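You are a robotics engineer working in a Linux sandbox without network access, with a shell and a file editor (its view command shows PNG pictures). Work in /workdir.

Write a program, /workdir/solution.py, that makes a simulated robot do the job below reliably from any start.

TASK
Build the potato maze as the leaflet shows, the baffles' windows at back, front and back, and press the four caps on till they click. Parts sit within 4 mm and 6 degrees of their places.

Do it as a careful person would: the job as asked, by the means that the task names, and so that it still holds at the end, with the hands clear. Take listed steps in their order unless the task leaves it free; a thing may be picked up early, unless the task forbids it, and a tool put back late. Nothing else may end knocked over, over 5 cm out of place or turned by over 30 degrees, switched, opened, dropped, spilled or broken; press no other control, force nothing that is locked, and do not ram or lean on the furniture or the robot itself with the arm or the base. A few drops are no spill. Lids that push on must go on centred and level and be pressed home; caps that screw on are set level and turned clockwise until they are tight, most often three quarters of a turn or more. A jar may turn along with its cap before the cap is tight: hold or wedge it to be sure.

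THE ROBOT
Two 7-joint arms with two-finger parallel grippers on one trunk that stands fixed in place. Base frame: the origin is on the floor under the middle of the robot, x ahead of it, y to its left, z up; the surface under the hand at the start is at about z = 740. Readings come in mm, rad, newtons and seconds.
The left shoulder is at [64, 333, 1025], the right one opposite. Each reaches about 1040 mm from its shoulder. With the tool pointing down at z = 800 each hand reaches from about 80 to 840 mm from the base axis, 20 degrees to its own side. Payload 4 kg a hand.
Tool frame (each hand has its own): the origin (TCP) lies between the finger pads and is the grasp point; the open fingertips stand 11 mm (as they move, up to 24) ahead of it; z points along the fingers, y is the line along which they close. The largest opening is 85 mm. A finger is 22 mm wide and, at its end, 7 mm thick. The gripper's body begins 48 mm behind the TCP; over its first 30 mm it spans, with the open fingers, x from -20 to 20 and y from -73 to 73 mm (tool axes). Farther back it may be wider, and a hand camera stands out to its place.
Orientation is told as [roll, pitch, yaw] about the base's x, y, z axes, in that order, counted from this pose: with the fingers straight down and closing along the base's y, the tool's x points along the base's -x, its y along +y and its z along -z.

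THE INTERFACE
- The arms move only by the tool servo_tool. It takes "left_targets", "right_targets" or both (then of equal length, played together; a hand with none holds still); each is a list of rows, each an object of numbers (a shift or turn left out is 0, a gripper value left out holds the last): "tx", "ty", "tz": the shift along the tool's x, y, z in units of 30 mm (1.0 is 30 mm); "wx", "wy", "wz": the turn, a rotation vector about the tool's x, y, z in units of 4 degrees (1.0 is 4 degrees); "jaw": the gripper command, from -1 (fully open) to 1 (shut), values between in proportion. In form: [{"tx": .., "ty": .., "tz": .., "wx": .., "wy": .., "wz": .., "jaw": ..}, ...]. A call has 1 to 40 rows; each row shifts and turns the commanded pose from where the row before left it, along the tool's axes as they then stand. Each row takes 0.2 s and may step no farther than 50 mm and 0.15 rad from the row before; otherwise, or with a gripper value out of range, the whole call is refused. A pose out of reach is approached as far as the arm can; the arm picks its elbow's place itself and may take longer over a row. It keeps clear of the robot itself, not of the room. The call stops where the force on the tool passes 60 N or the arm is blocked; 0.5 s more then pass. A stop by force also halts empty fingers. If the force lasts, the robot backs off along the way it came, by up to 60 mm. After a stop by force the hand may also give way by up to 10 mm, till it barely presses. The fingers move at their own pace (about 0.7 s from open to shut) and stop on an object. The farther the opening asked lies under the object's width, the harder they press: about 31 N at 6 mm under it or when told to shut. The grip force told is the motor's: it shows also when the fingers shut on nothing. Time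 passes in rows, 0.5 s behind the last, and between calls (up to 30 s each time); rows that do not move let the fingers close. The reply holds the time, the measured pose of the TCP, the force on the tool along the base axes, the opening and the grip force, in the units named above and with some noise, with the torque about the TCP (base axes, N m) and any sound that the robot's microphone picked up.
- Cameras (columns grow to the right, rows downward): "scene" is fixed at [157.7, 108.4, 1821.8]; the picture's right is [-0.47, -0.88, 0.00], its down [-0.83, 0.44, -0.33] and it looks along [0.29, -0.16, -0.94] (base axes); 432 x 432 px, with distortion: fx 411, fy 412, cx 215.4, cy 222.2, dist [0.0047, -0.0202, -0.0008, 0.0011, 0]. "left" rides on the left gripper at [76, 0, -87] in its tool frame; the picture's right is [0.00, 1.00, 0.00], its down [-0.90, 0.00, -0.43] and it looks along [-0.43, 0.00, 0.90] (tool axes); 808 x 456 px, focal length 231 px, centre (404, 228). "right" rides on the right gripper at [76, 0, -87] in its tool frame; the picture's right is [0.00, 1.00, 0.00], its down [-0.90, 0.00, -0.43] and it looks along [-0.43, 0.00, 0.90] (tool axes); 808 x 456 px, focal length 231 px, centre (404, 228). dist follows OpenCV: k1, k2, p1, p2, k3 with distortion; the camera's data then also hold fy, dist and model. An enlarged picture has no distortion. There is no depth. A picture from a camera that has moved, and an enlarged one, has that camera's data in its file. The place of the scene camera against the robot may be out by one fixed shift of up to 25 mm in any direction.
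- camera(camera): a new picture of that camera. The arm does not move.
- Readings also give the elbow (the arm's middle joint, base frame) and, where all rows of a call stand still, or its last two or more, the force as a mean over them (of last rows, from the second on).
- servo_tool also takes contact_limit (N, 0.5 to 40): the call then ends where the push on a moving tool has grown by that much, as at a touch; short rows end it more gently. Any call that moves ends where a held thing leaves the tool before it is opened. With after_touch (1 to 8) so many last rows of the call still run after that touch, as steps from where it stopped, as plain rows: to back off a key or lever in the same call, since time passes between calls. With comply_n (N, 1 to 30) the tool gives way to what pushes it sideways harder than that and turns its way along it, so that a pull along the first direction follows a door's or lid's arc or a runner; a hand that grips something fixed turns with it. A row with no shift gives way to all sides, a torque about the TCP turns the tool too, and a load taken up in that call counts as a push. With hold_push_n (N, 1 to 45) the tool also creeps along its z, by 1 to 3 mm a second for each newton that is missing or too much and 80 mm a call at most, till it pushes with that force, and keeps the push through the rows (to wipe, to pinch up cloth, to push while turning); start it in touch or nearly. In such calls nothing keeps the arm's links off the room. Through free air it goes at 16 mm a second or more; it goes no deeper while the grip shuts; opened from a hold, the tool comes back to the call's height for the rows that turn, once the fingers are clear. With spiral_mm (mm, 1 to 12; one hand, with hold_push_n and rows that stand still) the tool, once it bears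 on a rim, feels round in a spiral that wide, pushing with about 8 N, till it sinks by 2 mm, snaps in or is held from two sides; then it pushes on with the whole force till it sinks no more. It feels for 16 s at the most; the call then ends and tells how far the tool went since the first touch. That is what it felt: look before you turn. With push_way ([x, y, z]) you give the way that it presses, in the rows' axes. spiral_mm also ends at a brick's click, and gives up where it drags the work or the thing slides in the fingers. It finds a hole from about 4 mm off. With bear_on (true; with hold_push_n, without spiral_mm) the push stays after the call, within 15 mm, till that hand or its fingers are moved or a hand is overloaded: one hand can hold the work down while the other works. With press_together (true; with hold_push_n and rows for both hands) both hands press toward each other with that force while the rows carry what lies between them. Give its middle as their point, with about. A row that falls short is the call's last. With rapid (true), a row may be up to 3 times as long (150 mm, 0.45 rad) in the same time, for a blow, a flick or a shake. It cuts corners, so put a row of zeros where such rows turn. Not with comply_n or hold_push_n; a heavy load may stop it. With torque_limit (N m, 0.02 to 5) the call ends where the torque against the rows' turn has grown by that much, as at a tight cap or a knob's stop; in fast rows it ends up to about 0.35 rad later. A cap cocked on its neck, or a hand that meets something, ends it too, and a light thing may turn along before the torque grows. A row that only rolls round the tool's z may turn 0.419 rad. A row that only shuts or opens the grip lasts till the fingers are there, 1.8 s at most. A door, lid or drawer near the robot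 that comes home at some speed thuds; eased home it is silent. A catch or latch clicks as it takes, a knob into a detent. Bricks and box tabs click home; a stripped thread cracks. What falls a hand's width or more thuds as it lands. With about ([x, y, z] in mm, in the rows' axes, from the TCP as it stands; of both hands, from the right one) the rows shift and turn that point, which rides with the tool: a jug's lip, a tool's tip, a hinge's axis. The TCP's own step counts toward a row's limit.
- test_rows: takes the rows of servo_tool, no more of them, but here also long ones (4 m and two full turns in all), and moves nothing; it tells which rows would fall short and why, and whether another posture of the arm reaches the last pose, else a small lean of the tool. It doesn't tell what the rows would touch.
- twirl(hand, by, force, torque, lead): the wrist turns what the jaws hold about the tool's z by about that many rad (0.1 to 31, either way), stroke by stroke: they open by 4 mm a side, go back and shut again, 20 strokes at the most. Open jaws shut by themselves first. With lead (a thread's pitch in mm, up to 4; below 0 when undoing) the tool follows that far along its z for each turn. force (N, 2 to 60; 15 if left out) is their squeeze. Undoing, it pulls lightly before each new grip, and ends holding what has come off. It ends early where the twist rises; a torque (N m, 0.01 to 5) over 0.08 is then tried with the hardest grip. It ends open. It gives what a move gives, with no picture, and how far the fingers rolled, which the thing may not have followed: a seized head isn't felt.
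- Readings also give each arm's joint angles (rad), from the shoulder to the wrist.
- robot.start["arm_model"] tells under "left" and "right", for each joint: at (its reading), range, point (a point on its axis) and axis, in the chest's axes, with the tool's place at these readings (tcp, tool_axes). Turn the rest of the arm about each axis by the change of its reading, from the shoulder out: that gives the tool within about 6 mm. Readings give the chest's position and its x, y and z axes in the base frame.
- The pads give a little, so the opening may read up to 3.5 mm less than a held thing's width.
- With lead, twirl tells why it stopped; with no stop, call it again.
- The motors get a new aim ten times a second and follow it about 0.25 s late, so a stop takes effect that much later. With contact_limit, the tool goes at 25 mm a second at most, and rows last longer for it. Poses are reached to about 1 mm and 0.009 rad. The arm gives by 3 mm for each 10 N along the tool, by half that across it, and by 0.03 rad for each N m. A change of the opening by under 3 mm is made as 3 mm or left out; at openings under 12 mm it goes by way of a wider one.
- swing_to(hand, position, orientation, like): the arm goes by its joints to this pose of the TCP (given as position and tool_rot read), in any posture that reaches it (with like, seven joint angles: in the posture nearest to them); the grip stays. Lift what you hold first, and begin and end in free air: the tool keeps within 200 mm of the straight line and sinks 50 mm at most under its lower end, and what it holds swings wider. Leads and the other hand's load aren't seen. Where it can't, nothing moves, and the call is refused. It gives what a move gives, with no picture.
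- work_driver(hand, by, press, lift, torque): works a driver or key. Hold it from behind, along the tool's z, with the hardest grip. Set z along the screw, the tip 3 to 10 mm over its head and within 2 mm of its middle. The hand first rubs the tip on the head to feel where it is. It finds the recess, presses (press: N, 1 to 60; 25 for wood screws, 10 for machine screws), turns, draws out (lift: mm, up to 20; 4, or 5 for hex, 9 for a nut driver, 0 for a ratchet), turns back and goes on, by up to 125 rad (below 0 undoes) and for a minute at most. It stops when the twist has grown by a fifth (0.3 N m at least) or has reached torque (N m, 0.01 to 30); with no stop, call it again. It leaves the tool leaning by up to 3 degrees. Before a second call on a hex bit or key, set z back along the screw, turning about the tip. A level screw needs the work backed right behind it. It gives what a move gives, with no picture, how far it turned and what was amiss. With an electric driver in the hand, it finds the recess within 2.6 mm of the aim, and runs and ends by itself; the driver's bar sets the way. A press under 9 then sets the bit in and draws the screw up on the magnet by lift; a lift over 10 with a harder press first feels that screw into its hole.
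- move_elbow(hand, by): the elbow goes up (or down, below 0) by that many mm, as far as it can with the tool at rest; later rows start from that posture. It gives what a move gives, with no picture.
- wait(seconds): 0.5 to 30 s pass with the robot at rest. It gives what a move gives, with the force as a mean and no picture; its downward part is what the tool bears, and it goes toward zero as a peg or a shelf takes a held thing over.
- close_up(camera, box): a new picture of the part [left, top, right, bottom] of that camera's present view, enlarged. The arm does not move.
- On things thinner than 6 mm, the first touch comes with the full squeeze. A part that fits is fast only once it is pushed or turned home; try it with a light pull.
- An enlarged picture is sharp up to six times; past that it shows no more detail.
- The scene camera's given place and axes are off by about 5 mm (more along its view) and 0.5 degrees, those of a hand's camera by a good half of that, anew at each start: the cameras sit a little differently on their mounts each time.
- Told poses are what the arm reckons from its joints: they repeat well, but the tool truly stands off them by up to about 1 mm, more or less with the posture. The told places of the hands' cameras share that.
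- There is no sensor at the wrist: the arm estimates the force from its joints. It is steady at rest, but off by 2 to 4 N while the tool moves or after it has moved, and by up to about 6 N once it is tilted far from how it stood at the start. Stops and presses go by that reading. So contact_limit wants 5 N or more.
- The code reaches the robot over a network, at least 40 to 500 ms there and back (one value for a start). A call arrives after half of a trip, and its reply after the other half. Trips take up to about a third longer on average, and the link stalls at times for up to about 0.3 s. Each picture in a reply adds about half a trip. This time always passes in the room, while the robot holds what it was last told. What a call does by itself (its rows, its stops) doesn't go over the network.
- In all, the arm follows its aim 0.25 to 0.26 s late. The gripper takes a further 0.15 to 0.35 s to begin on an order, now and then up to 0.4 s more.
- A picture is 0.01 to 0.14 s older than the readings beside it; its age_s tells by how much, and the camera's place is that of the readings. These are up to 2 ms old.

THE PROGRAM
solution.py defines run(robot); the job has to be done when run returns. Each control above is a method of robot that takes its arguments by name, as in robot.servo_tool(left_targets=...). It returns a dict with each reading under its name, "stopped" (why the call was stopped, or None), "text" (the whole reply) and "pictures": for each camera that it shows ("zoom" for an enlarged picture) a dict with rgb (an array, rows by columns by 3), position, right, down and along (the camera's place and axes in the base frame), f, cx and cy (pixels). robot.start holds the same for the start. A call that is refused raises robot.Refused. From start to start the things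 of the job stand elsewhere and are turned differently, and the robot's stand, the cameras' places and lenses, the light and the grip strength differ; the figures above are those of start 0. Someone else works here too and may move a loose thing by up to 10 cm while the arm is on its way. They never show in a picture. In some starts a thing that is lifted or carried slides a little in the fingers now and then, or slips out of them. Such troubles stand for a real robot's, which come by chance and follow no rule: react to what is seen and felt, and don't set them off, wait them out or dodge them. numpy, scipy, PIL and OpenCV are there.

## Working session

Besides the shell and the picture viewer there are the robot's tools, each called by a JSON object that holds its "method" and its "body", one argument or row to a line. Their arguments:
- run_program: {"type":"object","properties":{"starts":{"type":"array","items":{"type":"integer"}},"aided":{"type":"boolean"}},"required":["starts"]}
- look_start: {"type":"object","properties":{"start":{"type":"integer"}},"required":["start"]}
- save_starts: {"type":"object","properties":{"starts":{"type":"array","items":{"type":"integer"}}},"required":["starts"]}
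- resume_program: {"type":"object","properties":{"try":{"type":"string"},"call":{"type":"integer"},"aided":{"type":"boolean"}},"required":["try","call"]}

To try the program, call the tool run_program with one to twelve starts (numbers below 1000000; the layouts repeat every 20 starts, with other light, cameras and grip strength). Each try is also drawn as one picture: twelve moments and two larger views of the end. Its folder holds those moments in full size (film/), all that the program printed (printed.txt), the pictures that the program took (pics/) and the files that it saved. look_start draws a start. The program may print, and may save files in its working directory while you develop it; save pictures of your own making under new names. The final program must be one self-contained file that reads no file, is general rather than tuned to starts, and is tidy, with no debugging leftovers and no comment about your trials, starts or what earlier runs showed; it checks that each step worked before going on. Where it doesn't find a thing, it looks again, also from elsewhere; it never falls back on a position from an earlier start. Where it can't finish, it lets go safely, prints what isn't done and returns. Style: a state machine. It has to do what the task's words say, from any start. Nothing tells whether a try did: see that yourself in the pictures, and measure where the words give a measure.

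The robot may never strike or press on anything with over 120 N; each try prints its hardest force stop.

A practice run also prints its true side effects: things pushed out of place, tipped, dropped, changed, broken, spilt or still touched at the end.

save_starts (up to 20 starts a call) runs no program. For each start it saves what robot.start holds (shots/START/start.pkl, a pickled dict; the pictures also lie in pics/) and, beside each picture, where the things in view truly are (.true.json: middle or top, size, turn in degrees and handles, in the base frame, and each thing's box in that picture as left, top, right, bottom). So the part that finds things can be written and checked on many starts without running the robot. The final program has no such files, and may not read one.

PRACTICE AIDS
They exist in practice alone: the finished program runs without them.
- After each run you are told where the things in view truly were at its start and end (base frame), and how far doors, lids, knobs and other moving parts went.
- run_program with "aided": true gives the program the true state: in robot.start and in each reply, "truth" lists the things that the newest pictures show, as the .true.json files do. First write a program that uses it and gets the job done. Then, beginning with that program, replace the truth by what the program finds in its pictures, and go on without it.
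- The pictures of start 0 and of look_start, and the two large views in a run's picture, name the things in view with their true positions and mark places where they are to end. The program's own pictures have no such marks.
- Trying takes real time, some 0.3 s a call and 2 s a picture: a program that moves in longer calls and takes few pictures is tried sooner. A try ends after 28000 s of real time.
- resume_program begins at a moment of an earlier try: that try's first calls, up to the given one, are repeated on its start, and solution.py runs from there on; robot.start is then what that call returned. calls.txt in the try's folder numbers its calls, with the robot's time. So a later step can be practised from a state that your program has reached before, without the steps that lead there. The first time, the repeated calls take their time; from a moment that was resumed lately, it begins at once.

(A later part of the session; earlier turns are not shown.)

```bash
cd /workdir && cat src/c_shapes.py; cat dev/build.sh dev/log.py dev/drops2.py dev/show.sh dev/mk_resume.sh dev/resume.py
```

```text
# ---------------------------------------------------------------- shapes
# An outline is an array of rows, each a point on an edge and the edge's direction there.
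# A box is its lowest and its highest corner.

def polyline(corners, step=2.0):
    rows = []
    for start, end in zip(np.array(corners[:-1], float), np.array(corners[1:], float)):
        length = np.linalg.norm(end - start)
        count = max(1, int(length / step))
        shares = (np.arange(count)[:, None] + 0.5) / count
        rows.append(np.hstack([start + shares * (end - start), np.tile((end - start) / length, (count, 1))]))
    return np.vstack(rows)


def rectangle(x, y, length, width, z=0.0, step=2.0):
    signs = ((-1, -1), (1, -1), (1, 1), (-1, 1), (-1, -1))
    return polyline([(x + a * length / 2, y + b * width / 2, z) for a, b in signs], step)


def circle(x, y, radius, z=0.0, count=36):
    angle = np.arange(count) * 2 * np.pi / count
    cos, sin, zero = np.cos(angle), np.sin(angle), np.zeros(count)
    return np.stack([x + radius * cos, y + radius * sin, zero + z, -sin, cos, zero], 1)


def box(length, width, low, high, x=0.0, y=0.0):
    return np.array([[x - length / 2, y - width / 2, low], [x + length / 2, y + width / 2, high]])


def lattice(low, high, step=np.inf):
    """Points that fill a box, its corners among them."""
    lines = [np.linspace(a, b, 1 + (b > a) + int((b - a) / step)) for a, b in zip(low, high)]
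    return np.stack(np.meshgrid(*lines), -1).reshape(-1, 3)


def lathe(*profile):
    """Points on a convex body of revolution, from its radii at some heights."""
    return np.vstack([circle(0, 0, radius, z, 72)[:, :3] for radius, z in profile])


def silhouette(body, eye, count=48):
    view = body.mean(0) - eye
    axes = Rotation.align_vectors([view], [UP])[0].as_matrix()
    seen = (body - eye) @ axes
    flat = seen[:, :2] / seen[:, 2:]
    hull = cv2.convexHull((1000 * flat).astype(np.float32), returnPoints=False)[:, 0]
    hull = np.r_[hull, hull[0]]
    covered = np.r_[0, np.cumsum(np.linalg.norm(np.diff(flat[hull], axis=0), axis=1))]
    wanted = (np.arange(count) + 0.5) / count * covered[-1]
    side = np.searchsorted(covered, wanted) - 1
    way = np.diff(body[hull], axis=0)[side]
    points = body[hull[side]] + way * ((wanted - covered[side]) / np.diff(covered)[side])[:, None]
    return np.hstack([points, way / np.linalg.norm(way, axis=1, keepdims=True)])


class Shape:
    """How a kind of thing looks: its sharp edges, its round bodies, the boxes that it fills,
    spots that have its colour, how many turns about its axis leave it the same (0: any),
    and how far the real thing strays from this."""

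    def __init__(self, boxes, edges=(), bodies=(), colour=WOOD, spots=(), symmetry=2, roughness=0.15):
        self.boxes, self.bodies, self.roughness = np.array(boxes), bodies, roughness
        self.edges = np.vstack([np.zeros((0, 6)), *edges])
        self.colour, self.spots, self.symmetry = colour, np.array(spots, float).reshape(-1, 3), symmetry
        self.low, self.high = self.boxes[:, 0].min(0), self.boxes[:, 1].max(0)
        self.corners, self.middle = lattice(self.low, self.high), (self.low + self.high) / 2

    def flips(self):
        """The turns about its middle after which it fills nearly the same room."""
        half = self.high - self.middle
        alike = [axes for axes in QUARTER_TURNS if np.all(abs(abs(axes) @ half - half) < 0.15 * half)]
        return [Frame(self.middle - axes @ self.middle, axes) for axes in alike if self.symmetry == 2 or axes[0, 0] == 1]

    def marked(self, edges=(), bodies=(), patches=(), colour=None):
        """The shape with further edges and bodies, and with patches, each some points and their colour."""
        shape = Shape(self.boxes, [self.edges, *edges], [*self.bodies, *bodies], self.colour, self.spots,
                      self.symmetry, self.roughness)
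        low, high = self.boxes[np.argmax(np.prod(self.boxes[:, 1] - self.boxes[:, 0], axis=1))]
        core = 0.7 * lattice(low, high, (high - low).max() / 3) + 0.15 * (low + high)
        shape.patches = [(core, colour or self.colour), *patches]
        return shape


def panel_shape(length, height, colour):
    edges = [rectangle(0, 0, length, 4, z, 3.0) for z in (0, height)]
    for x in (-length / 2, length / 2):
        edges += [polyline([(x, y, 0), (x, y, height)], 3.0) for y in (-2, 2)]
        edges += [polyline([(x, -1.2, z), (x, 1.2, z)], 0.4) for z in (0, height)]
    spots = [(x, 0, height) for x in np.linspace(-length / 2 + 5, length / 2 - 5, 12)]
    return Shape([box(length, 4, 0, height)], edges, colour=colour, spots=spots)


def post_shape():
    half, lip, core, top = 9.8, 2.4, 5.0, POST_HEIGHT
    boxes = [box(2 * half, 2 * half, 0, SOCKET_DEPTH), box(2 * core, 2 * core, 0, top), box(7, 7, top, top + PIN_HEIGHT)]
    boxes += [box(half - lip, half - lip, 0, top, a * (half + lip) / 2, b * (half + lip) / 2)
              for a in (-1, 1) for b in (-1, 1)]
    rim = [(-half, -half), (-lip, -half), (-lip, -core), (lip, -core), (lip, -half), (half, -half)]
    side = np.vstack([polyline([(x, y, top) for x, y in rim], 1.2),
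                      polyline([(-half, -half, top), (-half, -half, 0)], 4.0),
                      polyline([(-half, -half, 0), (half, -half, 0)], 1.2),
                      polyline([(-lip, -half, top), (-lip, -half, SOCKET_DEPTH), (lip, -half, SOCKET_DEPTH),
                                (lip, -half, top)], 4.0)])
    edges = [(side.reshape(-1, 3) @ turn(k * np.pi / 2)).reshape(-1, 6) for k in range(4)]
    spots = [(x, y, top) for x in (-6, 6) for y in (-6, 6)]
    pin = lathe((3.5, top), (3.5, top + 11), (1.65, top + PIN_HEIGHT))
    return Shape(boxes, edges + [circle(0, 0, 1.65, top + PIN_HEIGHT, 48)], [pin], spots=spots, symmetry=4)


def grid(length, width, z):
    return [(x * length, y * width, z) for x in np.linspace(-0.5, 0.5, 6) for y in np.linspace(-0.5, 0.5, 4)]


BAFFLE = panel_shape(90, BAFFLE_HEIGHT, GREY)
WINDOW_WALL, SHORT_WALL = panel_shape(88, WALL_HEIGHT, YELLOW), panel_shape(88, WALL_HEIGHT, GREEN)
LONG_WALL, PANE = panel_shape(198, WALL_HEIGHT, GREEN), panel_shape(198, WALL_HEIGHT, CREAM)
RACK_ORDER = (WINDOW_WALL, BAFFLE, BAFFLE, BAFFLE, SHORT_WALL, PANE, LONG_WALL)
POST = post_shape()
BASE = Shape([box(244, 134, -BASE_HEIGHT, 0)],
             [rectangle(0, 0, 241.8, 131.9, step=5.0), circle(RECESS_X, 0, 23.3)]
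             + [rectangle(x, y, 20, 20) for x, y in CORNERS] + [rectangle(x, 0, 4.4, 90.6, step=3.0) for x in SLOTS],
             spots=grid(200, 70, 0), symmetry=1)
RACK = Shape([box(224, 278, -RACK_HEIGHT, 0)],
             [rectangle(0, 0, 224, 279, step=4.0)]
             + [rectangle(0, (k - 3) * RACK_PITCH, 2 * shape.high[0] + 2, 5, step=4.0)
                for k, shape in enumerate(RACK_ORDER)],
             colour=CREAM, spots=grid(200, 250, 0), symmetry=1)
STAND = Shape([box(221, 40, -STAND_HEIGHT, 0)],
              [rectangle(0, 0, 221, 40)] + [rectangle((k - 1.5) * STAND_PITCH, 0, 20.8, 20.8) for k in range(4)],
              spots=[(x, y, 0) for x in np.linspace(-105, 105, 9) for y in (-15, 15)], symmetry=1)
TRAY = Shape([box(270, 323, 0, TRAY_FLOOR)] + [box(7, 323, 0, 12, x=x) for x in (-131.5, 131.5)]
             + [box(270, 7, 0, 12, y=y) for y in (-158, 158)])
POT = Shape([box(54, 54, 0, POT_HEIGHT)], [circle(0, 0, 27, POT_HEIGHT), circle(0, 0, 23.8, POT_HEIGHT)],
            [lathe((20.7, 0), (27, POT_HEIGHT))], CLAY, circle(0, 0, 25.5, POT_HEIGHT, 24)[:, :3], 0)
POTATO = Shape([box(37, 37, 0, 35), box(24, 24, 35, 44), box(10, 10, 44, 55)], (),
               [lathe((13.5, 0), (17.2, 6), (19.2, 14), (19.2, 24), (17.6, 33), (14.8, 39), (10.5, 43), (3, 46))],
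               BROWN, circle(0, 0, 12, 30, 12)[:, :3], 0, roughness=1.0)
LID = Shape([box(240, 130, 0, LID_THICKNESS), box(23, 23, LID_THICKNESS, 27)],
            [rectangle(0, 0, 240, 130, z, 4.0) for z in (0, LID_THICKNESS)]
            + [circle(x, y, 4.75, LID_THICKNESS, 20) for x, y in CORNERS],
            colour=GREEN, spots=grid(190, 110, LID_THICKNESS))
CAP = Shape([box(20, 20, 0, CAP_HEIGHT)], (), [lathe((9.3, 0), (10, 1.2), (10, 14.8), (9.3, 16.4), (7.8, CAP_HEIGHT))],
            RED, circle(0, 0, 5, CAP_HEIGHT - 3, 8)[:, :3], 0)


def panel_marks(shape, *windows):
    """The cut corners of the foot and the windows, each a middle and a side, on both faces."""
    end, marks = shape.high[0], []
    for y in (-2, 2):
        marks += [polyline([(side * (end - 1.9), y, 0.6), (side * (end - 0.6), y, 1.9)], 0.3) for side in (-1, 1)]
        marks += [rectangle(x, z, side, side, y, 3.0)[:, [0, 2, 1, 3, 5, 4]] for x, z, side in windows]
    return marks


# The parts with the marks that tell which way up they lie.
MARKED = {BAFFLE: BAFFLE.marked(panel_marks(BAFFLE, (21.8, 70, 34.6), (21.8, 70, 27.5))),
          WINDOW_WALL: WINDOW_WALL.marked(panel_marks(WINDOW_WALL, (0, 54, 34))),
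          SHORT_WALL: SHORT_WALL.marked(panel_marks(SHORT_WALL)), LONG_WALL: LONG_WALL.marked(panel_marks(LONG_WALL)),
          PANE: PANE.marked(panel_marks(PANE), colour=(0.13, 0.03)), POST: POST.marked(), POT: POT.marked(),
          LID: LID.marked(bodies=[lathe((11.4, 16), (11.4, 25), (9.5, 27))]),
          POTATO: POTATO.marked((), [lathe((2.8, 46), (2.2, 55))], [(lattice(*box(3, 3, 47, 51), 2.0), SPROUT)]),
          CAP: CAP.marked([circle(0, 0, 4.25), circle(0, 0, 9.7)])}


def finger_reach(opening):
    """How far the fingertips stand ahead of the TCP."""
    return float(np.interp(opening, [20, 37, 54, 70, 85], [24, 22.6, 20, 16.5, 11]))


def gripper_shape(opening):
    tip, boxes = finger_reach(opening), [box(30, 76, -78, -48), box(76, 90, -200, -78)]
    for side in (-1, 1):
        for length, width, out, near, far in ((22, 7.5, 0, 0, 38), (16, 9, 7, 8, 45), (28, 24, 6, 40, 60),
                                              (36, 44 - opening / 6, 0, 60, 100)):
            boxes.append(box(length, width, tip - far, tip - near, y=side * (opening / 2 + out + width / 2)))
    return Shape(boxes)


def gripper_skin(opening):
    """Points on the lower faces of the gripper and of its camera."""
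    boxes = [*gripper_shape(opening).boxes, box(66, 50, -125, -70, x=72)]
    return np.vstack([lattice([*low[:2], high[2]], high, 10.0) for low, high in boxes])


class Thing:
    """Something of the kit, where it was last seen. It moves along with its holder: another thing or a hand."""

    def __init__(self, name, shape, offset=None, holder=None):
        self.name, self.shape, self.offset, self.holder = name, shape, offset, holder

    @property
    def pose(self):
        return self.holder.pose @ self.offset if self.holder else self.offset

    @pose.setter
    def pose(self, pose):
        self.offset = self.holder.pose.inverse() @ pose if self.holder else pose

    @property
    def corners(self):
        return self.pose.at(self.shape.corners)

    def pass_to(self, holder):
        pose, self.holder = self.pose, holder
        self.pose = pose

    @property
    def middle(self):
        return self.pose.at(self.shape.middle)

    def distance(self, points):
        local = self.pose.local(points)[..., None, :]
        outside = np.maximum(self.shape.boxes[:, 0] - local, local - self.shape.boxes[:, 1])
        return np.linalg.norm(np.maximum(outside, 0), axis=-1).min(-1)

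    def hides(self, points, eye):
        start = self.pose.local(points)[:, None]
        ray = self.pose.local(eye) - start + 1e-9
        first, second = (self.shape.boxes[:, 0] + 0.05 - start) / ray, (self.shape.boxes[:, 1] - 0.05 - start) / ray
        enter, leave = np.minimum(first, second).max(2), np.maximum(first, second).min(2)
        return (np.maximum(enter, 0) < np.minimum(leave, 1)).any(1)

    def outline(self, eye, others, members=()):
        """The edges of the thing, and of these members, that show from the eye, in the thing's own frame."""
        found = []
        for thing in (self, *members):
            pose, edges = thing.pose, thing.shape.edges
            edges = edges[~thing.hides(pose.at(edges[:, :3]), eye)]
            edges = np.vstack([edges] + [silhouette(body, pose.local(eye)) for body in thing.shape.bodies])
            for other in others:
                if other is not thing:
                    edges = edges[~other.hides(pose.at(edges[:, :3]), eye)]
            frame = self.pose.inverse() @ pose
            found.append(np.hstack([frame.at(edges[:, :3]), edges[:, 3:] @ frame.axes.T]))
        return np.vstack(found)
#!/bin/bash
cd /workdir; cat src/*.py > solution.py; cp solution.py dev/sol.py; if [ -n "$1" ]; then cat "$@" >> solution.py; fi; python3 -m py_compile solution.py && echo built


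# ======== development logging (not part of the final program)
import json as _json, time as _time, traceback as _tb
np.set_printoptions(precision=2, suppress=True, linewidth=220)
_S = dict(n=0, truth={}, B=None, log=None, stop=None)
def _w(*a):
    _S['log'].write(' '.join(str(x) for x in a) + '\n'); _S['log'].flush()
def _f(F): return f"{F.place}{np.degrees(Rotation.from_matrix(F.axes).as_euler('xyz'))}"
def _dump(F): return None if F is None else [F.place.tolist(), F.axes.tolist()]
_call0 = Link.call
def _call(self, tool, **a):
    r = _call0(self, tool, **a); _S['n'] += 1
    if tool == 'servo_tool':
        side = 'left' if 'left_targets' in a else 'right'
        o = {k: v for k, v in a.items() if 'targets' not in k}
        heard = [l for l in r['text'].splitlines() if 'heard' in l]
        _w(f"  #{_S['n']} t{r['clock']:.0f} {side[0]} {len(a[side + '_targets'])}r {o or ''} p{np.array(r[side + '_position'])} F{np.array(r[side + '_contact_force'])} w{r[side + '_gripper_width']} q{np.array(r[side + '_joint angles'])} ey{r[side + '_elbow'][1]:.0f}", (r['stopped'] or '')[:60], heard or '')
    elif tool in ('move_elbow', 'swing_to'):
        side = a['hand']; _w(f"  #{_S['n']} t{r['clock']:.0f} {side[0]} {tool} p{np.array(r[side + '_position'])} q{np.array(r[side + '_joint angles'])} ey{r[side + '_elbow'][1]:.0f}", (r['stopped'] or '')[:60])
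    if r.get('truth'):
        T = r['truth']; T = T.get('things', T) if isinstance(T, dict) else T
        _S['last_truth'] = T
        if tool in ('camera', 'close_up'):
            _S['tf'].write(_json.dumps([_S['n'], T]) + '\n'); _S['tf'].flush()
    return r
Link.call = _call
_pic0 = Picture.__init__
def _pic(self, data, hand):
    _pic0(self, data, hand); self.n = _S['n']; b = _S['B'].bench
    _S['pf'].write(_json.dumps(dict(n=self.n, side=hand.side, mount=hand.mount.tolist(), width=hand.width, tool=_dump(hand.pose),
        things=[(t.name, getattr(t.holder, 'name', getattr(t.holder, 'side', None)), _dump(t.offset)) for t in b.kit])) + '\n'); _S['pf'].flush()
Picture.__init__ = _pic
_TN = {BASE: 'maze base', POT: 'clay pot', POTATO: 'seed potato', LID: 'maze lid', CAP: 'post cap', POST: 'corner post', BAFFLE: 'black baffle',
       WINDOW_WALL: 'window wall', SHORT_WALL: 'short wall', LONG_WALL: 'long wall', PANE: 'clear pane'}
def _vs(thing):
    c = thing.pose.at((thing.shape.low + thing.shape.high) / 2)
    T = [t for t in _S.get('last_truth', []) if t['name'] == _TN.get(thing.shape)]
    if not T: return ''
    t = min(T, key=lambda t: np.linalg.norm(c - t['centre']))
    dy = np.degrees(wrap(thing.pose.yaw - np.radians(t['yaw']), 2 * np.pi / thing.shape.symmetry)) if thing.shape.symmetry else 0
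    return f"TRUTH d{np.round(c - t['centre'], 1)} dyaw {dy:.1f} tilt {t['tilt']}"
_fit0 = fit
def fit(thing, pictures, spread, others=(), pivot=None):
    before = thing.pose; ref = pivot or before
    s = _fit0(thing, pictures, spread, others, pivot)
    d = ref.inverse() @ thing.pose @ before.inverse() @ ref
    _w(f"    fit {thing.name} {[p.n for p in pictures]} s{spread[0]:.1f} -> {s:.2f} d{_f(d)}", _vs(thing), pictures[0].hand.mount * [1, 1, 1, 1e3, 1e3, 1e3] if len(spread) > 6 else '')
    return s
_search0 = search
def search(things, picture, centre, radius, yaws, count=3):
    r = _search0(things, picture, centre, radius, yaws, count)
    _w(f"    search {things[0].name} [{picture.n}] r{radius}", [(round(s, 2), *np.round(p.place[:2]).tolist(), round(np.degrees(p.yaw))) for s, p in r]); return r
def _state(name):
    f0 = getattr(Builder, name)
    def f(self):
        _w(f"== {name} {self.steps[0].part.name if self.steps else ''} #{_S['n']} t{self.link.readings['clock']:.0f} real{_time.time() - _S['t0']:.0f}")
        try: return f0(self)
        except Setback as e:
            _w('!! SETBACK', e)
            if 'dropped' not in str(e): print(f"[#{_S['n']} {name}]", end=' ')
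            raise
    setattr(Builder, name, f)
for _n in [n for n in 'survey calibrate take_stock approach take align insert let_go inspect press clear_away recover give_up retrieve seek'.split() if hasattr(Builder, n)]: _state(_n)
_plan0 = Builder.plan_grasp
def _plan(self, *a):
    _plan0(self, *a); t = self.step.part.pose.upright() @ self.grasp
    _w(f"    plan {self.hand.side} lean {np.degrees(self.grasp.lean):.0f} twist {np.degrees(self.hand.twist(t)):.0f} spare {self.hand.spare_reach(t):.0f}")
Builder.plan_grasp = _plan
_TN.update({MARKED[k]: v for k, v in _TN.items() if k in MARKED})
_any0 = fit_anyhow
def fit_anyhow(stray, pictures, others, leeways):
    global fit
    f1, fit = fit, _fit0
    try: m = _any0(stray, pictures, others, leeways)
    finally: fit = f1
    _w(f"      any {[p.n for p in pictures]} {leeways} -> {m:.2f} at {stray.middle.round()} tilt {np.degrees(np.arccos(stray.pose.axes[2, 2].clip(-1, 1))):.0f}", _vs(stray)); return m
_pin0 = Bench.pinpoint
def _pin(self, shape, pictures, centre, likely):
    m, pose = _pin0(self, shape, pictures, centre, likely); t = Thing('x', shape, pose)
    _w(f"    PIN {[p.n for p in pictures]} around {centre.round()} -> {m:.2f} at {t.middle.round()} tilt {np.degrees(np.arccos(pose.axes[2, 2].clip(-1, 1))):.0f}", _vs(t)); return m, pose
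Bench.pinpoint = _pin
_pr0 = Builder.plan_retrieval
def _pr(self):
    _pr0(self); t = self.step.part.pose @ self.grasp
    _w(f"    RETRIEVE {self.hand.side} grasp {_f(self.grasp)} lean {np.degrees(self.grasp.lean):.0f} tool tilt {np.degrees(t.lean):.0f} twist {np.degrees(self.hand.twist(t)):.0f}")
Builder.plan_retrieval = _pr
def run(robot):
    _S.update(log=open('log.txt', 'w'), pf=open('pics.jsonl', 'w'), tf=open('truth.jsonl', 'w'), t0=_time.time(), n=0)
    if robot.start.get('truth'):
        T = robot.start['truth']; _S['last_truth'] = T.get('things', T) if isinstance(T, dict) else T
    _S['B'] = Builder(robot)
    try: _S['B'].run()
    except Exception:
        _w(_tb.format_exc()); raise
    print(f"calls {_S['n']} clock {_S['B'].link.readings['clock']:.0f} real {_time.time() - _S['t0']:.0f}")

# ======== dev: makes parts leave the fingers, to exercise the recovery
_rng = np.random.default_rng()
_D = dict(mode=None, rows=None, planned=set())
_P = {POT: .45, POTATO: .85, BAFFLE: .3, POST: .25, LID: .6, CAP: .3, PANE: .5}
_PANEL_MODES = [.45, .2, .35]
_servo0 = Hand.servo
def _servo(self, rows, **o):
    if _D['rows'] and len(rows) >= 3:
        lo, hi = _D['rows']; k = min(len(rows) - 1, int(_rng.integers(lo, max(lo + 1, min(hi, len(rows)))))); _D['rows'] = None
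        rows = rows[:k + 4]; rows[k]['jaw'] = 1 - min(85, self.width + 12) / 42.5
        _servo0(self, rows, **o); _servo0(self, [{'tx': 0.0}] * 3); _servo0(self, [{'jaw': 1.0}])
        _w('DEV dropped', _S['B'].step.part.name, _D['mode']); print(f"<{_S['B'].step.part.name} {_D['mode']}>", end=' '); _D['mode'] = None
        return 'dropped'
    return _servo0(self, rows, **o)
Hand.servo = _servo
def _wrap(name, before):
    f0 = getattr(Builder, name)
    def f(self):
        r = before(self)
        return r or f0(self)
    setattr(Builder, name, f)
def _approach(B):
    part = B.step.part
    if part not in _D['planned']:
        _D['planned'].add(part); _D['rows'] = None
        _D['mode'] = _rng.choice(['lift', 'carry', 'descent'], p=_PANEL_MODES if part.shape in RACK_ORDER else [.3, .45, .25]) if _rng.random() < _P.get(part.shape, .35) else None
def _rise(B):
    if _D['mode'] == 'lift' and B.holding(): _D['rows'] = (2, 8)
def _align(B):
    if _D['mode'] == 'carry': _D['rows'] = (1, 30)
def _insert(B):
    if _D['mode'] in ('descent', 'carry'):
        B.hand.straighten(); tool, _ = B.best_seating(B.hand, B.step.part.offset.inverse(), B.seat())
        B.hand.go(tool.raised(B.hand.aim.place[2] - tool.place[2]))
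        _D['rows'] = (0, 5); B.hand.go(tool.raised(B.step.depth + 12), speed=60); _D['rows'] = _D['mode'] = None
def _skip(B):
    part = B.step.part if B.steps else None
    if part and part.shape not in (POT, POST, LID) and not B.holding():
        print(f'SKIP {part.name}.'); _w('DEV skip', part.name); B.steps.pop(0); B.bench.kit = [t for t in B.bench.kit if t is not part]; B.rise()
        return B.choose
def _seek(B):
    if B.setbacks > 3: return B.give_up
_wrap('approach', _approach); _wrap('rise', _rise); _wrap('align', _align); _wrap('insert', _insert); _wrap('give_up', _skip); _wrap('seek', _seek)
import builtins as _bi
def print(*a, **k):
    s = ' '.join(map(str, a))
    if 'dropped' in s: return
    _bi.print(s.replace('Setback: ', '').replace('did not get where it should', 'stop')[:75], **k)
#!/bin/bash
# compact view of a log: show.sh RUNDIR [from-call] [to-call]
awk -v a=${2:-0} -v b=${3:-99999} '{ if (match($0,/^ *#[0-9]+/)) {n=substr($0,RSTART,RLENGTH); gsub(/[ #]/,"",n); cur=n+0} else if (match($0,/^==.* #[0-9]+/)) {split($0,p,"#"); cur=p[2]+0}; if (cur>=a && cur<=b) print }' /workdir/runs/$1/log.txt | grep -v '^      any' | sed -E "s/ q\[[^]]*\] ey-?[0-9]+//; s/\{'contact_limit': ([0-9]+)\}/cl\1/; s/ +/ /g; s/ real[0-9]+//" | cut -c1-${W:-150}
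#!/bin/bash
# usage: mk_resume.sh RUNDIR CALL PARTNAME NSTEPS
cat > /workdir/dev/e7.py <<X

def _exp(B):
    by = _restore(B, '$1', $2, '$3'); bench = B.bench
    L = [_json.loads(l) for l in open('/workdir/runs/$1/pics.jsonl') if _json.loads(l)['n'] <= $2]
    first = [d for d in L if all(t[2] for t in d['things'])][0]; T = {t[0]: t for t in first['things']}
    st, lid = Frame(*T['post stand'][2]), Frame(*T['lid'][2])
    bench.tray.offset = st.moved(y=26.5 * np.sign(st.local(lid.place)[1]), z=-STAND_HEIGHT)
    h = [t for d in L for t in d['things'] if t[0] == '$3' and t[2] and t[1] not in ('left', 'right', 'base')][-1]
    B.step.home = by.get(h[1]), Frame(*h[2])
    held = [d for d in L for t in d['things'] if t[0] == '$3' and t[1] in ('left', 'right')]
    B.taken_at = Frame(*held[0]['tool']); part = B.step.part
    if part.offset is None: part.holder, part.offset = B.hand, Frame([0, 0, 40]); B.step.astray = True
    del B.steps[$4:]; B.survey = B.recover; B.setbacks = 1
    _run0(B)
_run0 = Builder.run; Builder.run = _exp
X
cd /workdir; dev/build.sh dev/log.py dev/resume.py dev/e7.py

# ======== dev: restore the bench of an earlier try
def _restore(B, rundir, n, keep=None):
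    L = [_json.loads(l) for l in open(f'/workdir/runs/{rundir}/pics.jsonl')]
    bench = B.bench
    for d in L:
        bench.hands[d['side'] == 'right'].mount = np.array(d['mount'])
        if d['n'] <= n: last = d
    by = {t.name: t for t in bench.kit}; by.update(left=bench.hands[0], right=bench.hands[1])
    names = [t[0] for t in last['things']]
    for name, holder, off in last['things']: by[name].holder = by.get(holder); by[name].offset = Frame(*off) if off else None
    bench.kit = [t for t in bench.kit if t.name in names or t.name == keep]
    bench.calibrated = set(bench.hands); B.hand = bench.hands[last['side'] == 'right']
    if keep:
        while B.step.part.name != keep: B.steps.pop(0)
        if keep not in names: by[keep].holder = by[keep].offset = None
    return by
def _truth(shape, near):
    T = [t for t in _S.get('last_truth', []) if t['name'] == _TN[shape]]
    return min(T, key=lambda t: np.linalg.norm(np.array(t['centre']) - near)) if T else None
```

```bash
cd /workdir && ls runs | tail -20; awk '{ if (match($0,/^ *#[0-9]+/)) {n=substr($0,RSTART,RLENGTH); gsub(/[ #]/,"",n); cur=n+0} ; if (cur>=84 && cur<=114) print }' runs/030_start102/log.txt | grep -v '^      any' | sed -E "s/\{'contact_limit': ([0-9]+)\}/cl\1/; s/ +/ /g" | cut -c1-190
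```

```text
021_start106
021_start107
021_start108
021_start109
021_start110
021_start111
022_start107
023_start107
024_start107
025_start107
026_start107
027_start107
028_start67
029_start67
030_start100
030_start101
030_start102
030_start103
030_start104
030_start105
 #84 t193 r 8r p[359.5 -55.9 930. ] F[ 1.3 -1.6 -0.7] w85.2 q[ 0.19 0.48 -0.77 1.8 0.38 1.03 1.34] ey-301 
 #86 t197 r 16r p[359.5 -56.2 929.9] F[ 1. 0.2 -0.6] w85.2 q[ 0.49 0.39 -0.34 1.81 0.15 0.97 -0.14] ey-262 
 #88 t201 r 16r p[360.1 -56.4 930.6] F[ 1.9 -0.6 -0.6] w85.2 q[ 0.77 0.35 0.05 1.82 -0.02 0.96 -1.67] ey-232 
 PIN [85, 87, 89] around [360. -56. 762.] -> 0.90 at [361. -58. 756.] tilt 99 TRUTH d[ 0.5 1.5 -0.4] dyaw 0.0 tilt 99
== retrieve potato #89 t201 real259
 RETRIEVE right grasp [ 8.49 -14.7 37.8 ][-180. -60. 120.] lean 60 tool tilt 39 twist 77
 #90 t219 r 31r p[345.2 -58.2 918.2] F[ 2.2 -2.5 1.5] w56.4 q[ 0.83 0.48 -0.6 2.09 1.1 1.14 0.53] ey-193 
 #91 t223 r 5r cl9 p[346.1 -57.4 819.7] F[ 3.2 -1.6 0.3] w56.4 q[ 0.91 0.73 -0.52 2.17 1.34 1.06 0.19] ey-114 
 #93 t226 r 2r cl9 p[348.2 -53.7 770.7] F[2.3 0.3 1.6] w56.4 q[ 0.93 0.86 -0.46 2.17 1.47 1.03 0.05] ey-79 
 #94 t228 r 1r p[348.3 -53.7 771. ] F[2.6 0.4 1.8] w36.4 q[ 0.93 0.86 -0.46 2.17 1.47 1.03 0.05] ey-79 
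 #95 t229 r 5r p[347.6 -55.6 795.8] F[ 2.5 0.8 -1.7] w36.4 q[ 0.92 0.79 -0.49 2.17 1.41 1.04 0.12] ey-99 
 #96 t232 r 12r p[346.8 -55.4 947.5] F[ 2.4 0. -0.6] w36.4 q[ 0.79 0.42 -0.64 2.05 1.03 1.17 0.64] ey-216 
== align potato #96 t232 real277
 #97 t239 r 28r p[368.3 66.5 946.4] F[ 3.2 0.8 -2.6] w36.4 q[ 1.69 0.49 0.51 2.4 -0.8 -0.67 0.06] ey-130 
 fit base [98] s1.5 -> 0.87 d[1.12 0.67 0.24][ 0. 0. -0.14] TRUTH d[1.8 0.4 0.2] dyaw 0.4 tilt 0 
 fit potato [99] s4.0 -> 0.95 d[ 0.87 0.14 -0.06][-0. -0. 0.] TRUTH d[1.9 1.2 0.8] dyaw 0.0 tilt 1 
 fit potato [99] s4.0 -> 0.88 d[2.19 0.04 0.83][ 0. -0. -0.] TRUTH d[ 3.1 1.7 -5.3] dyaw 0.0 tilt 1 
 fit potato [99] s4.0 -> 0.82 d[ 3.39 -0.01 1.08][-0. -0.01 0. ] TRUTH d[ 4.2 2.3 -12. ] dyaw 0.0 tilt 1 
== insert potato #99 t239 real284
 #100 t240 r 2r p[420.1 59.9 943.8] F[ 3. -1.6 -2.3] w36.4 q[ 1.49 0.51 0.48 2.37 -0.58 -0.66 -0.02] ey-124 
 #101 t245 r 5r cl9 p[420.8 59.1 844.7] F[ 3.6 0.2 -1.8] w36.4 q[ 1.37 0.83 0.34 2.39 -0.48 -0.95 -0.28] ey-24 
 fit potato [102] s4.0 -> 0.99 d[ 0.33 0.1 -0.16][-0. -0. 0.] TRUTH d[ 1.7 1. -0. ] dyaw 0.0 tilt 1 
 fit potato [102] s4.0 -> 0.87 d[ 1.72 -0. 0.86][-0. -0. 0.] TRUTH d[ 2.9 1.6 -6. ] dyaw 0.0 tilt 1 
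 fit potato [102] s4.0 -> 0.82 d[ 2.93 -0.01 1.03][-0. -0.01 0. ] TRUTH d[ 4. 2.1 -12.8] dyaw 0.0 tilt 1 
 fit base [102] s0.5 -> 0.86 d[0.32 0.66 0.02][ 0. 0. -0.01] TRUTH d[2.4 0.8 0.3] dyaw 0.3 tilt 0 
 #103 t246 r 1r cl8 p[420.6 59.7 836.3] F[ 3.1 0.1 -2. ] w36.4 q[ 1.37 0.86 0.33 2.38 -0.48 -0.98 -0.29] ey-17 
 #104 t249 r 10r cl7 p[420.6 59.8 822.2] F[ 1.5 -0.1 -1.2] w36.4 q[ 1.36 0.92 0.32 2.38 -0.48 -1.02 -0.33] ey-3 stopped in row 10 (right hand): the force on the tool change 
== let_go potato #104 t249 real292
 #105 t250 r 1r p[420.1 60.2 822.4] F[ 1.9 0.5 -1.5] w36.4 q[ 1.36 0.91 0.32 2.38 -0.48 -1.01 -0.32] ey-6 
 #106 t251 r 1r p[420.2 60.1 822.4] F[ 2.3 0.6 -1.7] w50.0 q[ 1.36 0.91 0.32 2.38 -0.48 -1.01 -0.32] ey-5 
 #107 t253 r 10r p[419.6 59.9 918.2] F[ 3. 0. -3.] w50.0 q[ 1.43 0.58 0.41 2.38 -0.55 -0.74 -0.09] ey-99 
== inspect potato #107 t253 real295
 #108 t254 r 1r p[419.7 59.8 917.7] F[ 3.1 -0.1 -3.1] w50.0 q[ 1.43 0.59 0.41 2.38 -0.55 -0.74 -0.09] ey-98 
 fit base [109] s0.8 -> 0.94 d[-0.33 -0.52 0.05][0. 0. 0.02] TRUTH d[1.9 0.6 0.3] dyaw 0.4 tilt 0 
 fit potato [109] s1.5 -> 0.96 d[-0.32 -0.3 0. ][0. 0. 0.] TRUTH d[ 2. 0.7 -0.2] dyaw 0.0 tilt 0 
== approach baffle 1 #109 t254 real297
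 plan left lean 0 twist -67 spare 382
 #110 t264 r 18r p[ 333.3 -539.2 962.6] F[ 1.6 -1.4 -1.1] w50.0 q[ 1.4 -0.78 1.42 2. -2.35 -1.33 2.92] ey-618 stopped in row 18 (right hand): the arm was blocked (upper a 
!! SETBACK the right hand did not get where it should: stopped in row 18 (right hand): the arm was blocked (upper arm on something outside); the commanded pose is now the measured one
== recover baffle 1 #110 t264 real301
 #111 t267 l 13r p[408.5 258.9 999.6] F[0.4 1.3 0.4] w85.2 q[ 1.14 0.27 1.18 1.86 -0.27 1.18 -1.26] ey226 
 fit rack [112] s1.5 -> 0.96 d[-0.57 0.51 -0.05][ 0. 0. -0.02] 
== approach baffle 1 #112 t267 real304
 plan left lean 0 twist -67 spare 382
 #113 t273 l 23r p[463.4 329.1 917.7] F[-1.7 -1. 0.2] w22.4 q[ 0.34 0.39 0.46 1.86 -0.21 0.94 1.46] ey281 
 fit rack [114] s1.5 -> 0.90 d[ 0.48 -0.33 -0.17][0. 0. 0.04] 
 fit baffle 1 [114] s0.7 -> 0.79 d[ 0.88 -0.19 0.02][ 2.22 0.01 -0.03] TRUTH d[ 0. -2.1 -0.2] dyaw 0.5 tilt 2 
 fit baffle 1 [114] s0.7 -> 0.38 d[ 0.02 -0.14 0.06][ 4.59 -0. -0.01] TRUTH d[ 1.7 -0.6 -0.1] dyaw 0.5 tilt 2 
 fit baffle 1 [114] s0.7 -> 0.75 d[-0.24 -0.04 -0.12][-2.23 -0.02 0.05] TRUTH d[-0.3 -1. -0.3] dyaw 0.6 tilt 2 
== take baffle 1 #114 t273 real308
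 plan left lean 0 twist -67 spare 382
```

```bash
cd /workdir && awk '{ if (match($0,/^ *#[0-9]+/)) {n=substr($0,RSTART,RLENGTH); gsub(/[ #]/,"",n); cur=n+0} ; if (cur>=70 && cur<=90) print }' runs/030_start103/log.txt | grep -v '^      any' | sed -E "s/\{'contact_limit': ([0-9]+)\}/cl\1/; s/ +/ /g" | cut -c1-230; echo; awk '{ if (match($0,/^ *#[0-9]+/)) {n=substr($0,RSTART,RLENGTH); gsub(/[ #]/,"",n); cur=n+0} ; if (cur>=72 && cur<=100) print }' runs/030_start105/log.txt | grep -v '^      any' | sed -E "s/\{'contact_limit': ([0-9]+)\}/cl\1/; s/ +/ /g" | cut -c1-190
```

```text
 #70 t164 r 16r p[ 449.9 -163.6 930. ] F[ 1.2 -0.2 -0.3] w85.1 q[ 0.39 0.4 -0.02 1.76 0.01 0.99 0. ] ey-274 
 #72 t168 r 16r p[ 449.8 -164.1 929.9] F[-1.1 -1.1 0.4] w85.1 q[ 0.66 0.4 0.37 1.78 -0.18 0.99 -1.52] ey-232 
 PIN [69, 71, 73] around [ 450. -165. 758.] -> 0.95 at [ 449. -165. 755.] tilt 98 TRUTH d[-0.1 -0.6 -0.9] dyaw 0.0 tilt 97
== retrieve potato #73 t168 real227
 RETRIEVE right grasp [ 0. 19.17 32.08][-180. -78. -90.] lean 78 tool tilt 23 twist -53
 #74 t181 r 9r p[ 461.5 -157.8 917.4] F[-3.3 -2.2 -1. ] w56.3 q[ 0.39 0.7 0.14 1.35 -0.21 1.49 -0.79] ey-232 
 #75 t186 r 5r cl9 p[ 462. -157.3 815. ] F[-0.5 -1.5 1.7] w56.3 q[ 0.38 0.84 0.13 1.45 -0.23 1.25 -0.75] ey-218 
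 #77 t188 r 2r cl9 p[ 457. -164.9 773.3] F[-0.8 -0.5 1.8] w56.3 q[ 0.38 0.89 0.13 1.5 -0.23 1.15 -0.72] ey-215 
 #78 t190 r 1r p[ 457.1 -165.1 774.4] F[-1.5 -3. 3.3] w35.5 q[ 0.38 0.89 0.13 1.5 -0.23 1.15 -0.73] ey-214 
 #79 t192 r 5r p[ 459.5 -160.8 794.9] F[-0.9 -3.1 -0.8] w35.5 q[ 0.39 0.86 0.13 1.49 -0.23 1.19 -0.74] ey-215 
 #80 t195 r 12r p[ 459. -160.9 946.8] F[-2.5 -2.8 -0.5] w35.5 q[ 0.39 0.65 0.15 1.33 -0.19 1.54 -0.81] ey-237 
== align potato #80 t195 real245
 #81 t202 r 25r p[ 503. -198. 946.4] F[-1.9 2. 0.4] w35.5 q[-0.85 1. -1.54 2.53 2.41 0.93 -1.7 ] ey-603 
 #82 t205 r 7r p[ 509.6 -188.3 946.2] F[-4.2 2.5 -1.5] w35.5 q[-0.99 1.34 -1.53 2.52 2.69 0.8 -1.44] ey-679 stopped in row 5 (right hand): the arm was blocked (upper ar 
!! SETBACK the right hand did not get where it should: stopped in row 5 (right hand): the arm was blocked (upper arm on something outside); the commanded pose is now the measured one
== recover potato #82 t205 real253
== align potato #82 t205 real253
 #83 t207 r move_elbow p[ 509.6 -188.3 946.1] q[-0.98 1.12 -1.32 2.52 3.02 0.7 -1.85] ey-648 
 #84 t208 r 2r p[ 557.3 -196.3 945.9] F[-5.1 3. -0.1] w35.5 q[-0.99 1.19 -1.36 2.37 2.91 0.56 -1.69] ey-659 
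!! SETBACK the robot refused a call: it found no way there; nothing moved
== recover potato #84 t208 real255
== align potato #84 t208 real255
 #85 t209 r move_elbow p[ 557.2 -196.3 945.9] q[-0.97 1.12 -1.29 2.37 3.05 0.55 -1.86] ey-646 
 #86 t210 r 1r p[ 557.3 -196.1 945.9] F[-4.5 2.5 -0.3] w35.5 q[-0.97 1.13 -1.3 2.37 3.03 0.56 -1.83] ey-648 
!! SETBACK the robot refused a call: it found no way there; nothing moved
== recover potato #86 t210 real257
== align potato #86 t210 real257
 #87 t211 r move_elbow p[ 557.3 -196.4 945.9] q[-0.97 1.12 -1.29 2.37 3.05 0.55 -1.86] ey-646 
 #88 t212 r 1r p[ 557.3 -196.3 946. ] F[-4.9 2.9 0. ] w35.5 q[-0.97 1.13 -1.3 2.37 3.03 0.56 -1.83] ey-648 
!! SETBACK the robot refused a call: it found no way there; nothing moved
== recover potato #88 t212 real259
== align potato #88 t212 real259
 #89 t213 r move_elbow p[ 557.7 -196.6 945.8] q[-0.97 1.12 -1.29 2.37 3.06 0.55 -1.86] ey-646 
 #90 t214 r 1r p[ 557.8 -196.7 945.9] F[-4.9 3.8 0.3] w35.5 q[-0.97 1.13 -1.3 2.37 3.04 0.55 -1.84] ey-648 
!! SETBACK the robot refused a call: it found no way there; nothing moved
== recover potato #90 t214 real261
== align potato #90 t214 real261

 #72 t175 r 16r p[441.8 -93.8 930.2] F[ 0.8 -0.2 0.8] w85.3 q[ 1.2 0.59 1.01 1.71 -0.55 1.15 -1.17] ey-109 
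 PIN [69, 71, 73] around [442. -94. 765.] -> 0.95 at [441. -91. 757.] tilt 95 TRUTH d[-1.2 -0.2 0.8] dyaw 0.0 tilt 97
== retrieve potato #73 t175 real241
 RETRIEVE right grasp [ -4.1 -15.32 39.52][-180. -54. 75.] lean 54 tool tilt 41 twist -55
 #74 t190 r move_elbow p[442.2 -94. 930.2] q[ 0.6 0.44 0.07 1.68 -0.04 1.02 -1.65] ey-232 
 #75 t192 r 11r p[452.2 -99.4 917.7] F[1.5 0. 1.1] w56.5 q[ 0.07 0.78 -0.19 1.39 -0.44 1.44 -0.84] ey-315 
 #76 t197 r 5r cl9 p[451.1 -99.1 816.4] F[ 0.3 -0.1 0.6] w56.5 q[ 0.07 0.94 -0.18 1.45 -0.44 1.25 -0.74] ey-310 
 #78 t200 r 2r cl9 p[450.3 -99.5 771.9] F[ 1.6 -0.1 2.1] w56.5 q[ 0.07 1.02 -0.17 1.46 -0.44 1.18 -0.69] ey-309 
 #79 t202 r 1r p[449.8 -99.5 771.7] F[ 2. -0.2 1.8] w35.9 q[ 0.07 1.02 -0.17 1.46 -0.44 1.18 -0.69] ey-309 
 #80 t204 r 5r p[450.6 -99.1 794.2] F[1.8 1.6 0.1] w35.9 q[ 0.08 0.97 -0.17 1.46 -0.44 1.21 -0.71] ey-309 
 #81 t207 r 12r p[451.2 -99.7 944. ] F[0.9 0.9 0.1] w35.9 q[ 0.06 0.75 -0.21 1.36 -0.43 1.49 -0.87] ey-318 
== align potato #81 t207 real263
 #82 t212 r 23r p[336. -38. 942.8] F[ 0.8 -0.9 1.3] w35.9 q[ 1.45 0.38 -0.03 2.37 1.44 0.94 -2.65] ey-175 
 fit base [83] s1.5 -> 0.92 d[ 1.3 -0.77 -0.03][ 0. 0. -0.11] TRUTH d[ 0.5 -0.3 -0. ] dyaw 0.3 tilt 0 
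 fit potato [84] s3.7 -> 0.96 d[1.42 0.07 0.71][0. 0. 0.] TRUTH d[ 0. 0.1 -1.6] dyaw 0.0 tilt 3 
 fit potato [84] s3.7 -> 0.82 d[ 2.53 -0.03 2.15][-0. 0.01 -0. ] TRUTH d[ 1.1 0.1 -7.1] dyaw 0.0 tilt 3 
 fit potato [84] s3.7 -> 0.79 d[2.76 0.05 0.48][ 0. -0.01 -0. ] TRUTH d[ 1.4 0.2 -15.8] dyaw 0.0 tilt 3 
== insert potato #84 t212 real269
 #85 t214 r 1r p[360. -15.4 943.4] F[-1.6 -2.2 2. ] w35.9 q[ 1.4 0.41 -0. 2.29 1.46 0.92 -2.59] ey-164 
 #86 t218 r 5r cl9 p[358.3 -15.7 844.6] F[-0.6 -0.6 1.9] w35.9 q[ 1.41 0.73 0. 2.34 1.74 0.93 -3.05] ey-55 
 fit potato [87] s3.7 -> 0.99 d[-0.13 0.07 0.04][0. 0. 0.] TRUTH d[ 0.2 -0.6 0.3] dyaw 0.0 tilt 3 
 fit potato [87] s3.7 -> 0.91 d[1.13 0.03 2.12][0. 0.01 0. ] TRUTH d[ 1.5 -0.5 -4.6] dyaw 0.0 tilt 3 
 fit potato [87] s3.7 -> 0.80 d[1.56 0.1 0.7 ][ 0.01 -0.01 -0. ] TRUTH d[ 1.9 -0.4 -13. ] dyaw 0.0 tilt 3 
 fit base [87] s0.5 -> 0.96 d[-0.17 0.35 0. ][0. 0. 0.04] TRUTH d[ 0.1 -0.2 -0. ] dyaw 0.3 tilt 0 
 #88 t220 r 1r cl8 p[358.4 -15.6 835.8] F[-0.9 -0.8 2.3] w35.9 q[ 1.31 0.76 -0.14 2.33 1.75 1.03 -3.06] ey-51 
 #89 t223 r 11r cl7 p[358.7 -15.2 821.6] F[-2.2 -1.6 8.8] w35.9 q[ 1.06 0.89 -0.47 2.32 1.79 1.3 -3.06] ey-50 
== let_go potato #89 t223 real277
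 #90 t224 r 1r p[358.7 -15.3 821.6] F[-2.2 -1.7 8.5] w35.9 q[ 1.06 0.89 -0.47 2.32 1.79 1.3 -3.06] ey-50 
 #91 t226 r 1r p[358.5 -15.5 821.6] F[ 0.5 -0.1 1.3] w50.4 q[ 1.07 0.89 -0.47 2.32 1.79 1.3 -3.06] ey-49 
 #92 t228 r 10r p[358.3 -15.4 918. ] F[ 0.6 -0.7 1.2] w50.4 q[ 0.99 0.57 -0.56 2.29 1.57 1.21 -2.72] ey-146 
== inspect potato #92 t228 real281
 #93 t229 r 1r p[358.3 -15.3 918. ] F[ 0.3 -0.6 1.5] w50.4 q[ 0.99 0.57 -0.56 2.29 1.57 1.21 -2.72] ey-146 
 fit base [94] s0.8 -> 0.93 d[-0.04 -0.18 -0.03][ 0. 0. -0.06] TRUTH d[ 0.2 -0.3 -0.1] dyaw 0.3 tilt 0 
 fit potato [94] s1.5 -> 0.99 d[-0.3 -0.03 0. ][ 0. 0. -0.] TRUTH d[ 0.7 -0.3 -0.6] dyaw 0.0 tilt 0 
== approach baffle 1 #94 t229 real283
 plan left lean 0 twist 87 spare 405
 #95 t233 r 16r p[ 351.1 -190.9 934.8] F[0. 0.3 1.2] w50.4 q[-0.5 0.2 -1.5 2.53 1.4 0.7 -2.1 ] ey-376 
 #96 t239 r 26r p[ 340.7 -458.9 961.2] F[-0.5 0.8 0.3] w50.4 q[-1.49 1.02 -2.04 2.15 0.99 1.5 -0.77] ey-686 stopped in row 21 (right hand): the arm was blocked (upper a 
!! SETBACK the right hand did not get where it should: stopped in row 21 (right hand): the arm was blocked (upper arm on something outside); the commanded pose is now the measured one
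== recover baffle 1 #96 t239 real287
 #97 t242 r move_elbow p[ 340.8 -457.8 959.7] q[-1.75 0.15 -1.34 2.15 0.11 0.81 0.39] ey-385 
 #98 t244 r 2r p[ 405. -493.2 959.1] F[ 0.3 0.4 -0.3] w50.4 q[-1.36 0.37 -1.1 1.96 0.36 0.88 0.14] ey-475 
 #99 t246 r swing_to p[ 404.9 -493.7 959.4] q[-0.79 0.2 -0.33 1.97 -0.02 0.84 0.52] ey-392 
 #100 t248 r 5r p[ 332.1 -561.8 965. ] F[-0.7 -0.5 -0.6] w50.4 q[-0.9 0.22 -0.23 1.9 0.05 1.02 0.65] ey-404 
```

```bash
cd /workdir && tail -32 runs/030_start104/log.txt | grep -v '^      any' | sed -E "s/ q\[[^]]*\] ey-?[0-9]+//; s/ +/ /g" | cut -c1-200 | head -20; grep -n 'cap' runs/030_start104/log.txt | grep -E '==|SETBACK|DEV|search' | sed -E "s/ +/ /g" | cut -c1-170 | tail -32
```

```text
 search cap 4 [516] r130 [(0.19, 413.0, -208.0, 0), (0.1, 505.0, -202.0, 0), (0.1, 513.0, -256.0, 0), (0.1, 523.0, -310.0, 0), (0.07, 297.0, -214.0, 0), (0.06, 301.0, -410.0, 0)]
 #517 t1052 r 26r p[ 412.2 -282.6 999.7] F[-0.1 0.7 -0.7] w36.4 
 fit cap 4 [518] s1.5 -> 0.00 d[0. 0. 0.][0. 0. 0.] TRUTH d[-215.5 -461.4 -116.5] dyaw 0.0 tilt 0 
 search cap 4 [518] r130 [(0.39, 413.0, -208.0, 0), (0.12, 525.0, -310.0, 0), (0.1, 505.0, -202.0, 0), (0.1, 515.0, -256.0, 0), (0.05, 297.0, -204.0, 0), (0.05, 299.0, -362.0, 0)]
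 #519 t1059 r 27r p[ 437.5 -270.8 999.8] F[1.1 1.2 0.2] w36.4 
 fit cap 4 [520] s1.5 -> 0.00 d[-0. -0. -0.][0. 0. 0.] TRUTH d[-215.5 -461.4 -116.5] dyaw 0.0 tilt 0 
 search cap 4 [520] r130 [(0.17, 413.0, -210.0, 0), (0.11, 505.0, -200.0, 0), (0.1, 523.0, -308.0, 0), (0.09, 513.0, -254.0, 0), (0.08, 301.0, -176.0, 0), (0.07, 299.0, -246.0, 0)]
 #521 t1065 r 24r p[ 390.2 -463.8 1000.2] F[1.8 0.8 0.3] w36.4 
 fit cap 4 [522] s1.5 -> 0.00 d[0. 0. 0.][0. 0. 0.] TRUTH d[-215.5 -461.4 -116.5] dyaw 0.0 tilt 0 
 search cap 4 [522] r130 [(0.09, 523.0, -308.0, 0), (0.07, 517.0, -330.0, 0), (0.06, 413.0, -366.0, 0), (0.06, 291.0, -280.0, 0), (0.06, 299.0, -324.0, 0), (0.05, 299.0, -268.0, 0)]
!! SETBACK the cap 4 is nowhere to be seen
== recover cap 4 #522 t1065 real1037
== seek cap 4 #522 t1065 real1037
 #523 t1069 r 17r p[ 416.7 -289.7 999.7] F[1.8 0. 0. ] w85.2 
 fit post stand [524] s1.5 -> 0.94 d[ 0.92 -1.32 -0.04][ 0. 0. -0.09] 
Traceback (most recent call last):
 File "solution.py", line 1690, in run
 try: _S['B'].run()
 ~~~~~~~~~~~^^
 File "solution.py", line 1124, in run
888:== align cap 1 #419 t841 real825
893:== insert cap 1 #422 t845 real831
900:== let_go cap 1 #427 t853 real841
904:== inspect cap 1 #430 t857 real847
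908:== approach cap 2 #432 t858 real848
912:== take cap 2 #434 t863 real852
922:== align cap 2 #441 t878 real863
926:DEV dropped cap 2 carry
928:== recover cap 2 #444 t885 real867
930:== seek cap 2 #445 t886 real868
946:== retrieve cap 2 #457 t918 real911
957:== align cap 2 #465 t960 real946
962:== insert cap 2 #468 t964 real952
969:== let_go cap 2 #473 t974 real964
972:== inspect cap 2 #475 t978 real969
978:== approach cap 3 #479 t981 real972
984:== take cap 3 #483 t989 real977
994:== align cap 3 #490 t1003 real988
1002:== insert cap 3 #495 t1012 real999
1010:== let_go cap 3 #501 t1020 real1009
1013:== inspect cap 3 #503 t1023 real1012
1019:== approach cap 4 #507 t1026 real1014
1024:== take cap 4 #510 t1032 real1018
1029:!! SETBACK the cap 4 has gone from under the hand
1030:== recover cap 4 #513 t1039 real1022
1034: search cap 4 [516] r130 [(0.19, 413.0, -208.0, 0), (0.1, 505.0, -202.0, 0), (0.1, 513.0, -256.0, 0), (0.1, 523.0, -310.0, 0), (0.07, 297.0, -214.0, 0), (0.06, 301.0
1037: search cap 4 [518] r130 [(0.39, 413.0, -208.0, 0), (0.12, 525.0, -310.0, 0), (0.1, 505.0, -202.0, 0), (0.1, 515.0, -256.0, 0), (0.05, 297.0, -204.0, 0), (0.05, 299.
1040: search cap 4 [520] r130 [(0.17, 413.0, -210.0, 0), (0.11, 505.0, -200.0, 0), (0.1, 523.0, -308.0, 0), (0.09, 513.0, -254.0, 0), (0.08, 301.0, -176.0, 0), (0.07, 299
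1043: search cap 4 [522] r130 [(0.09, 523.0, -308.0, 0), (0.07, 517.0, -330.0, 0), (0.06, 413.0, -366.0, 0), (0.06, 291.0, -280.0, 0), (0.06, 299.0, -324.0, 0), (0.05, 29
1044:!! SETBACK the cap 4 is nowhere to be seen
1045:== recover cap 4 #522 t1065 real1037
1046:== seek cap 4 #522 t1065 real1037
```

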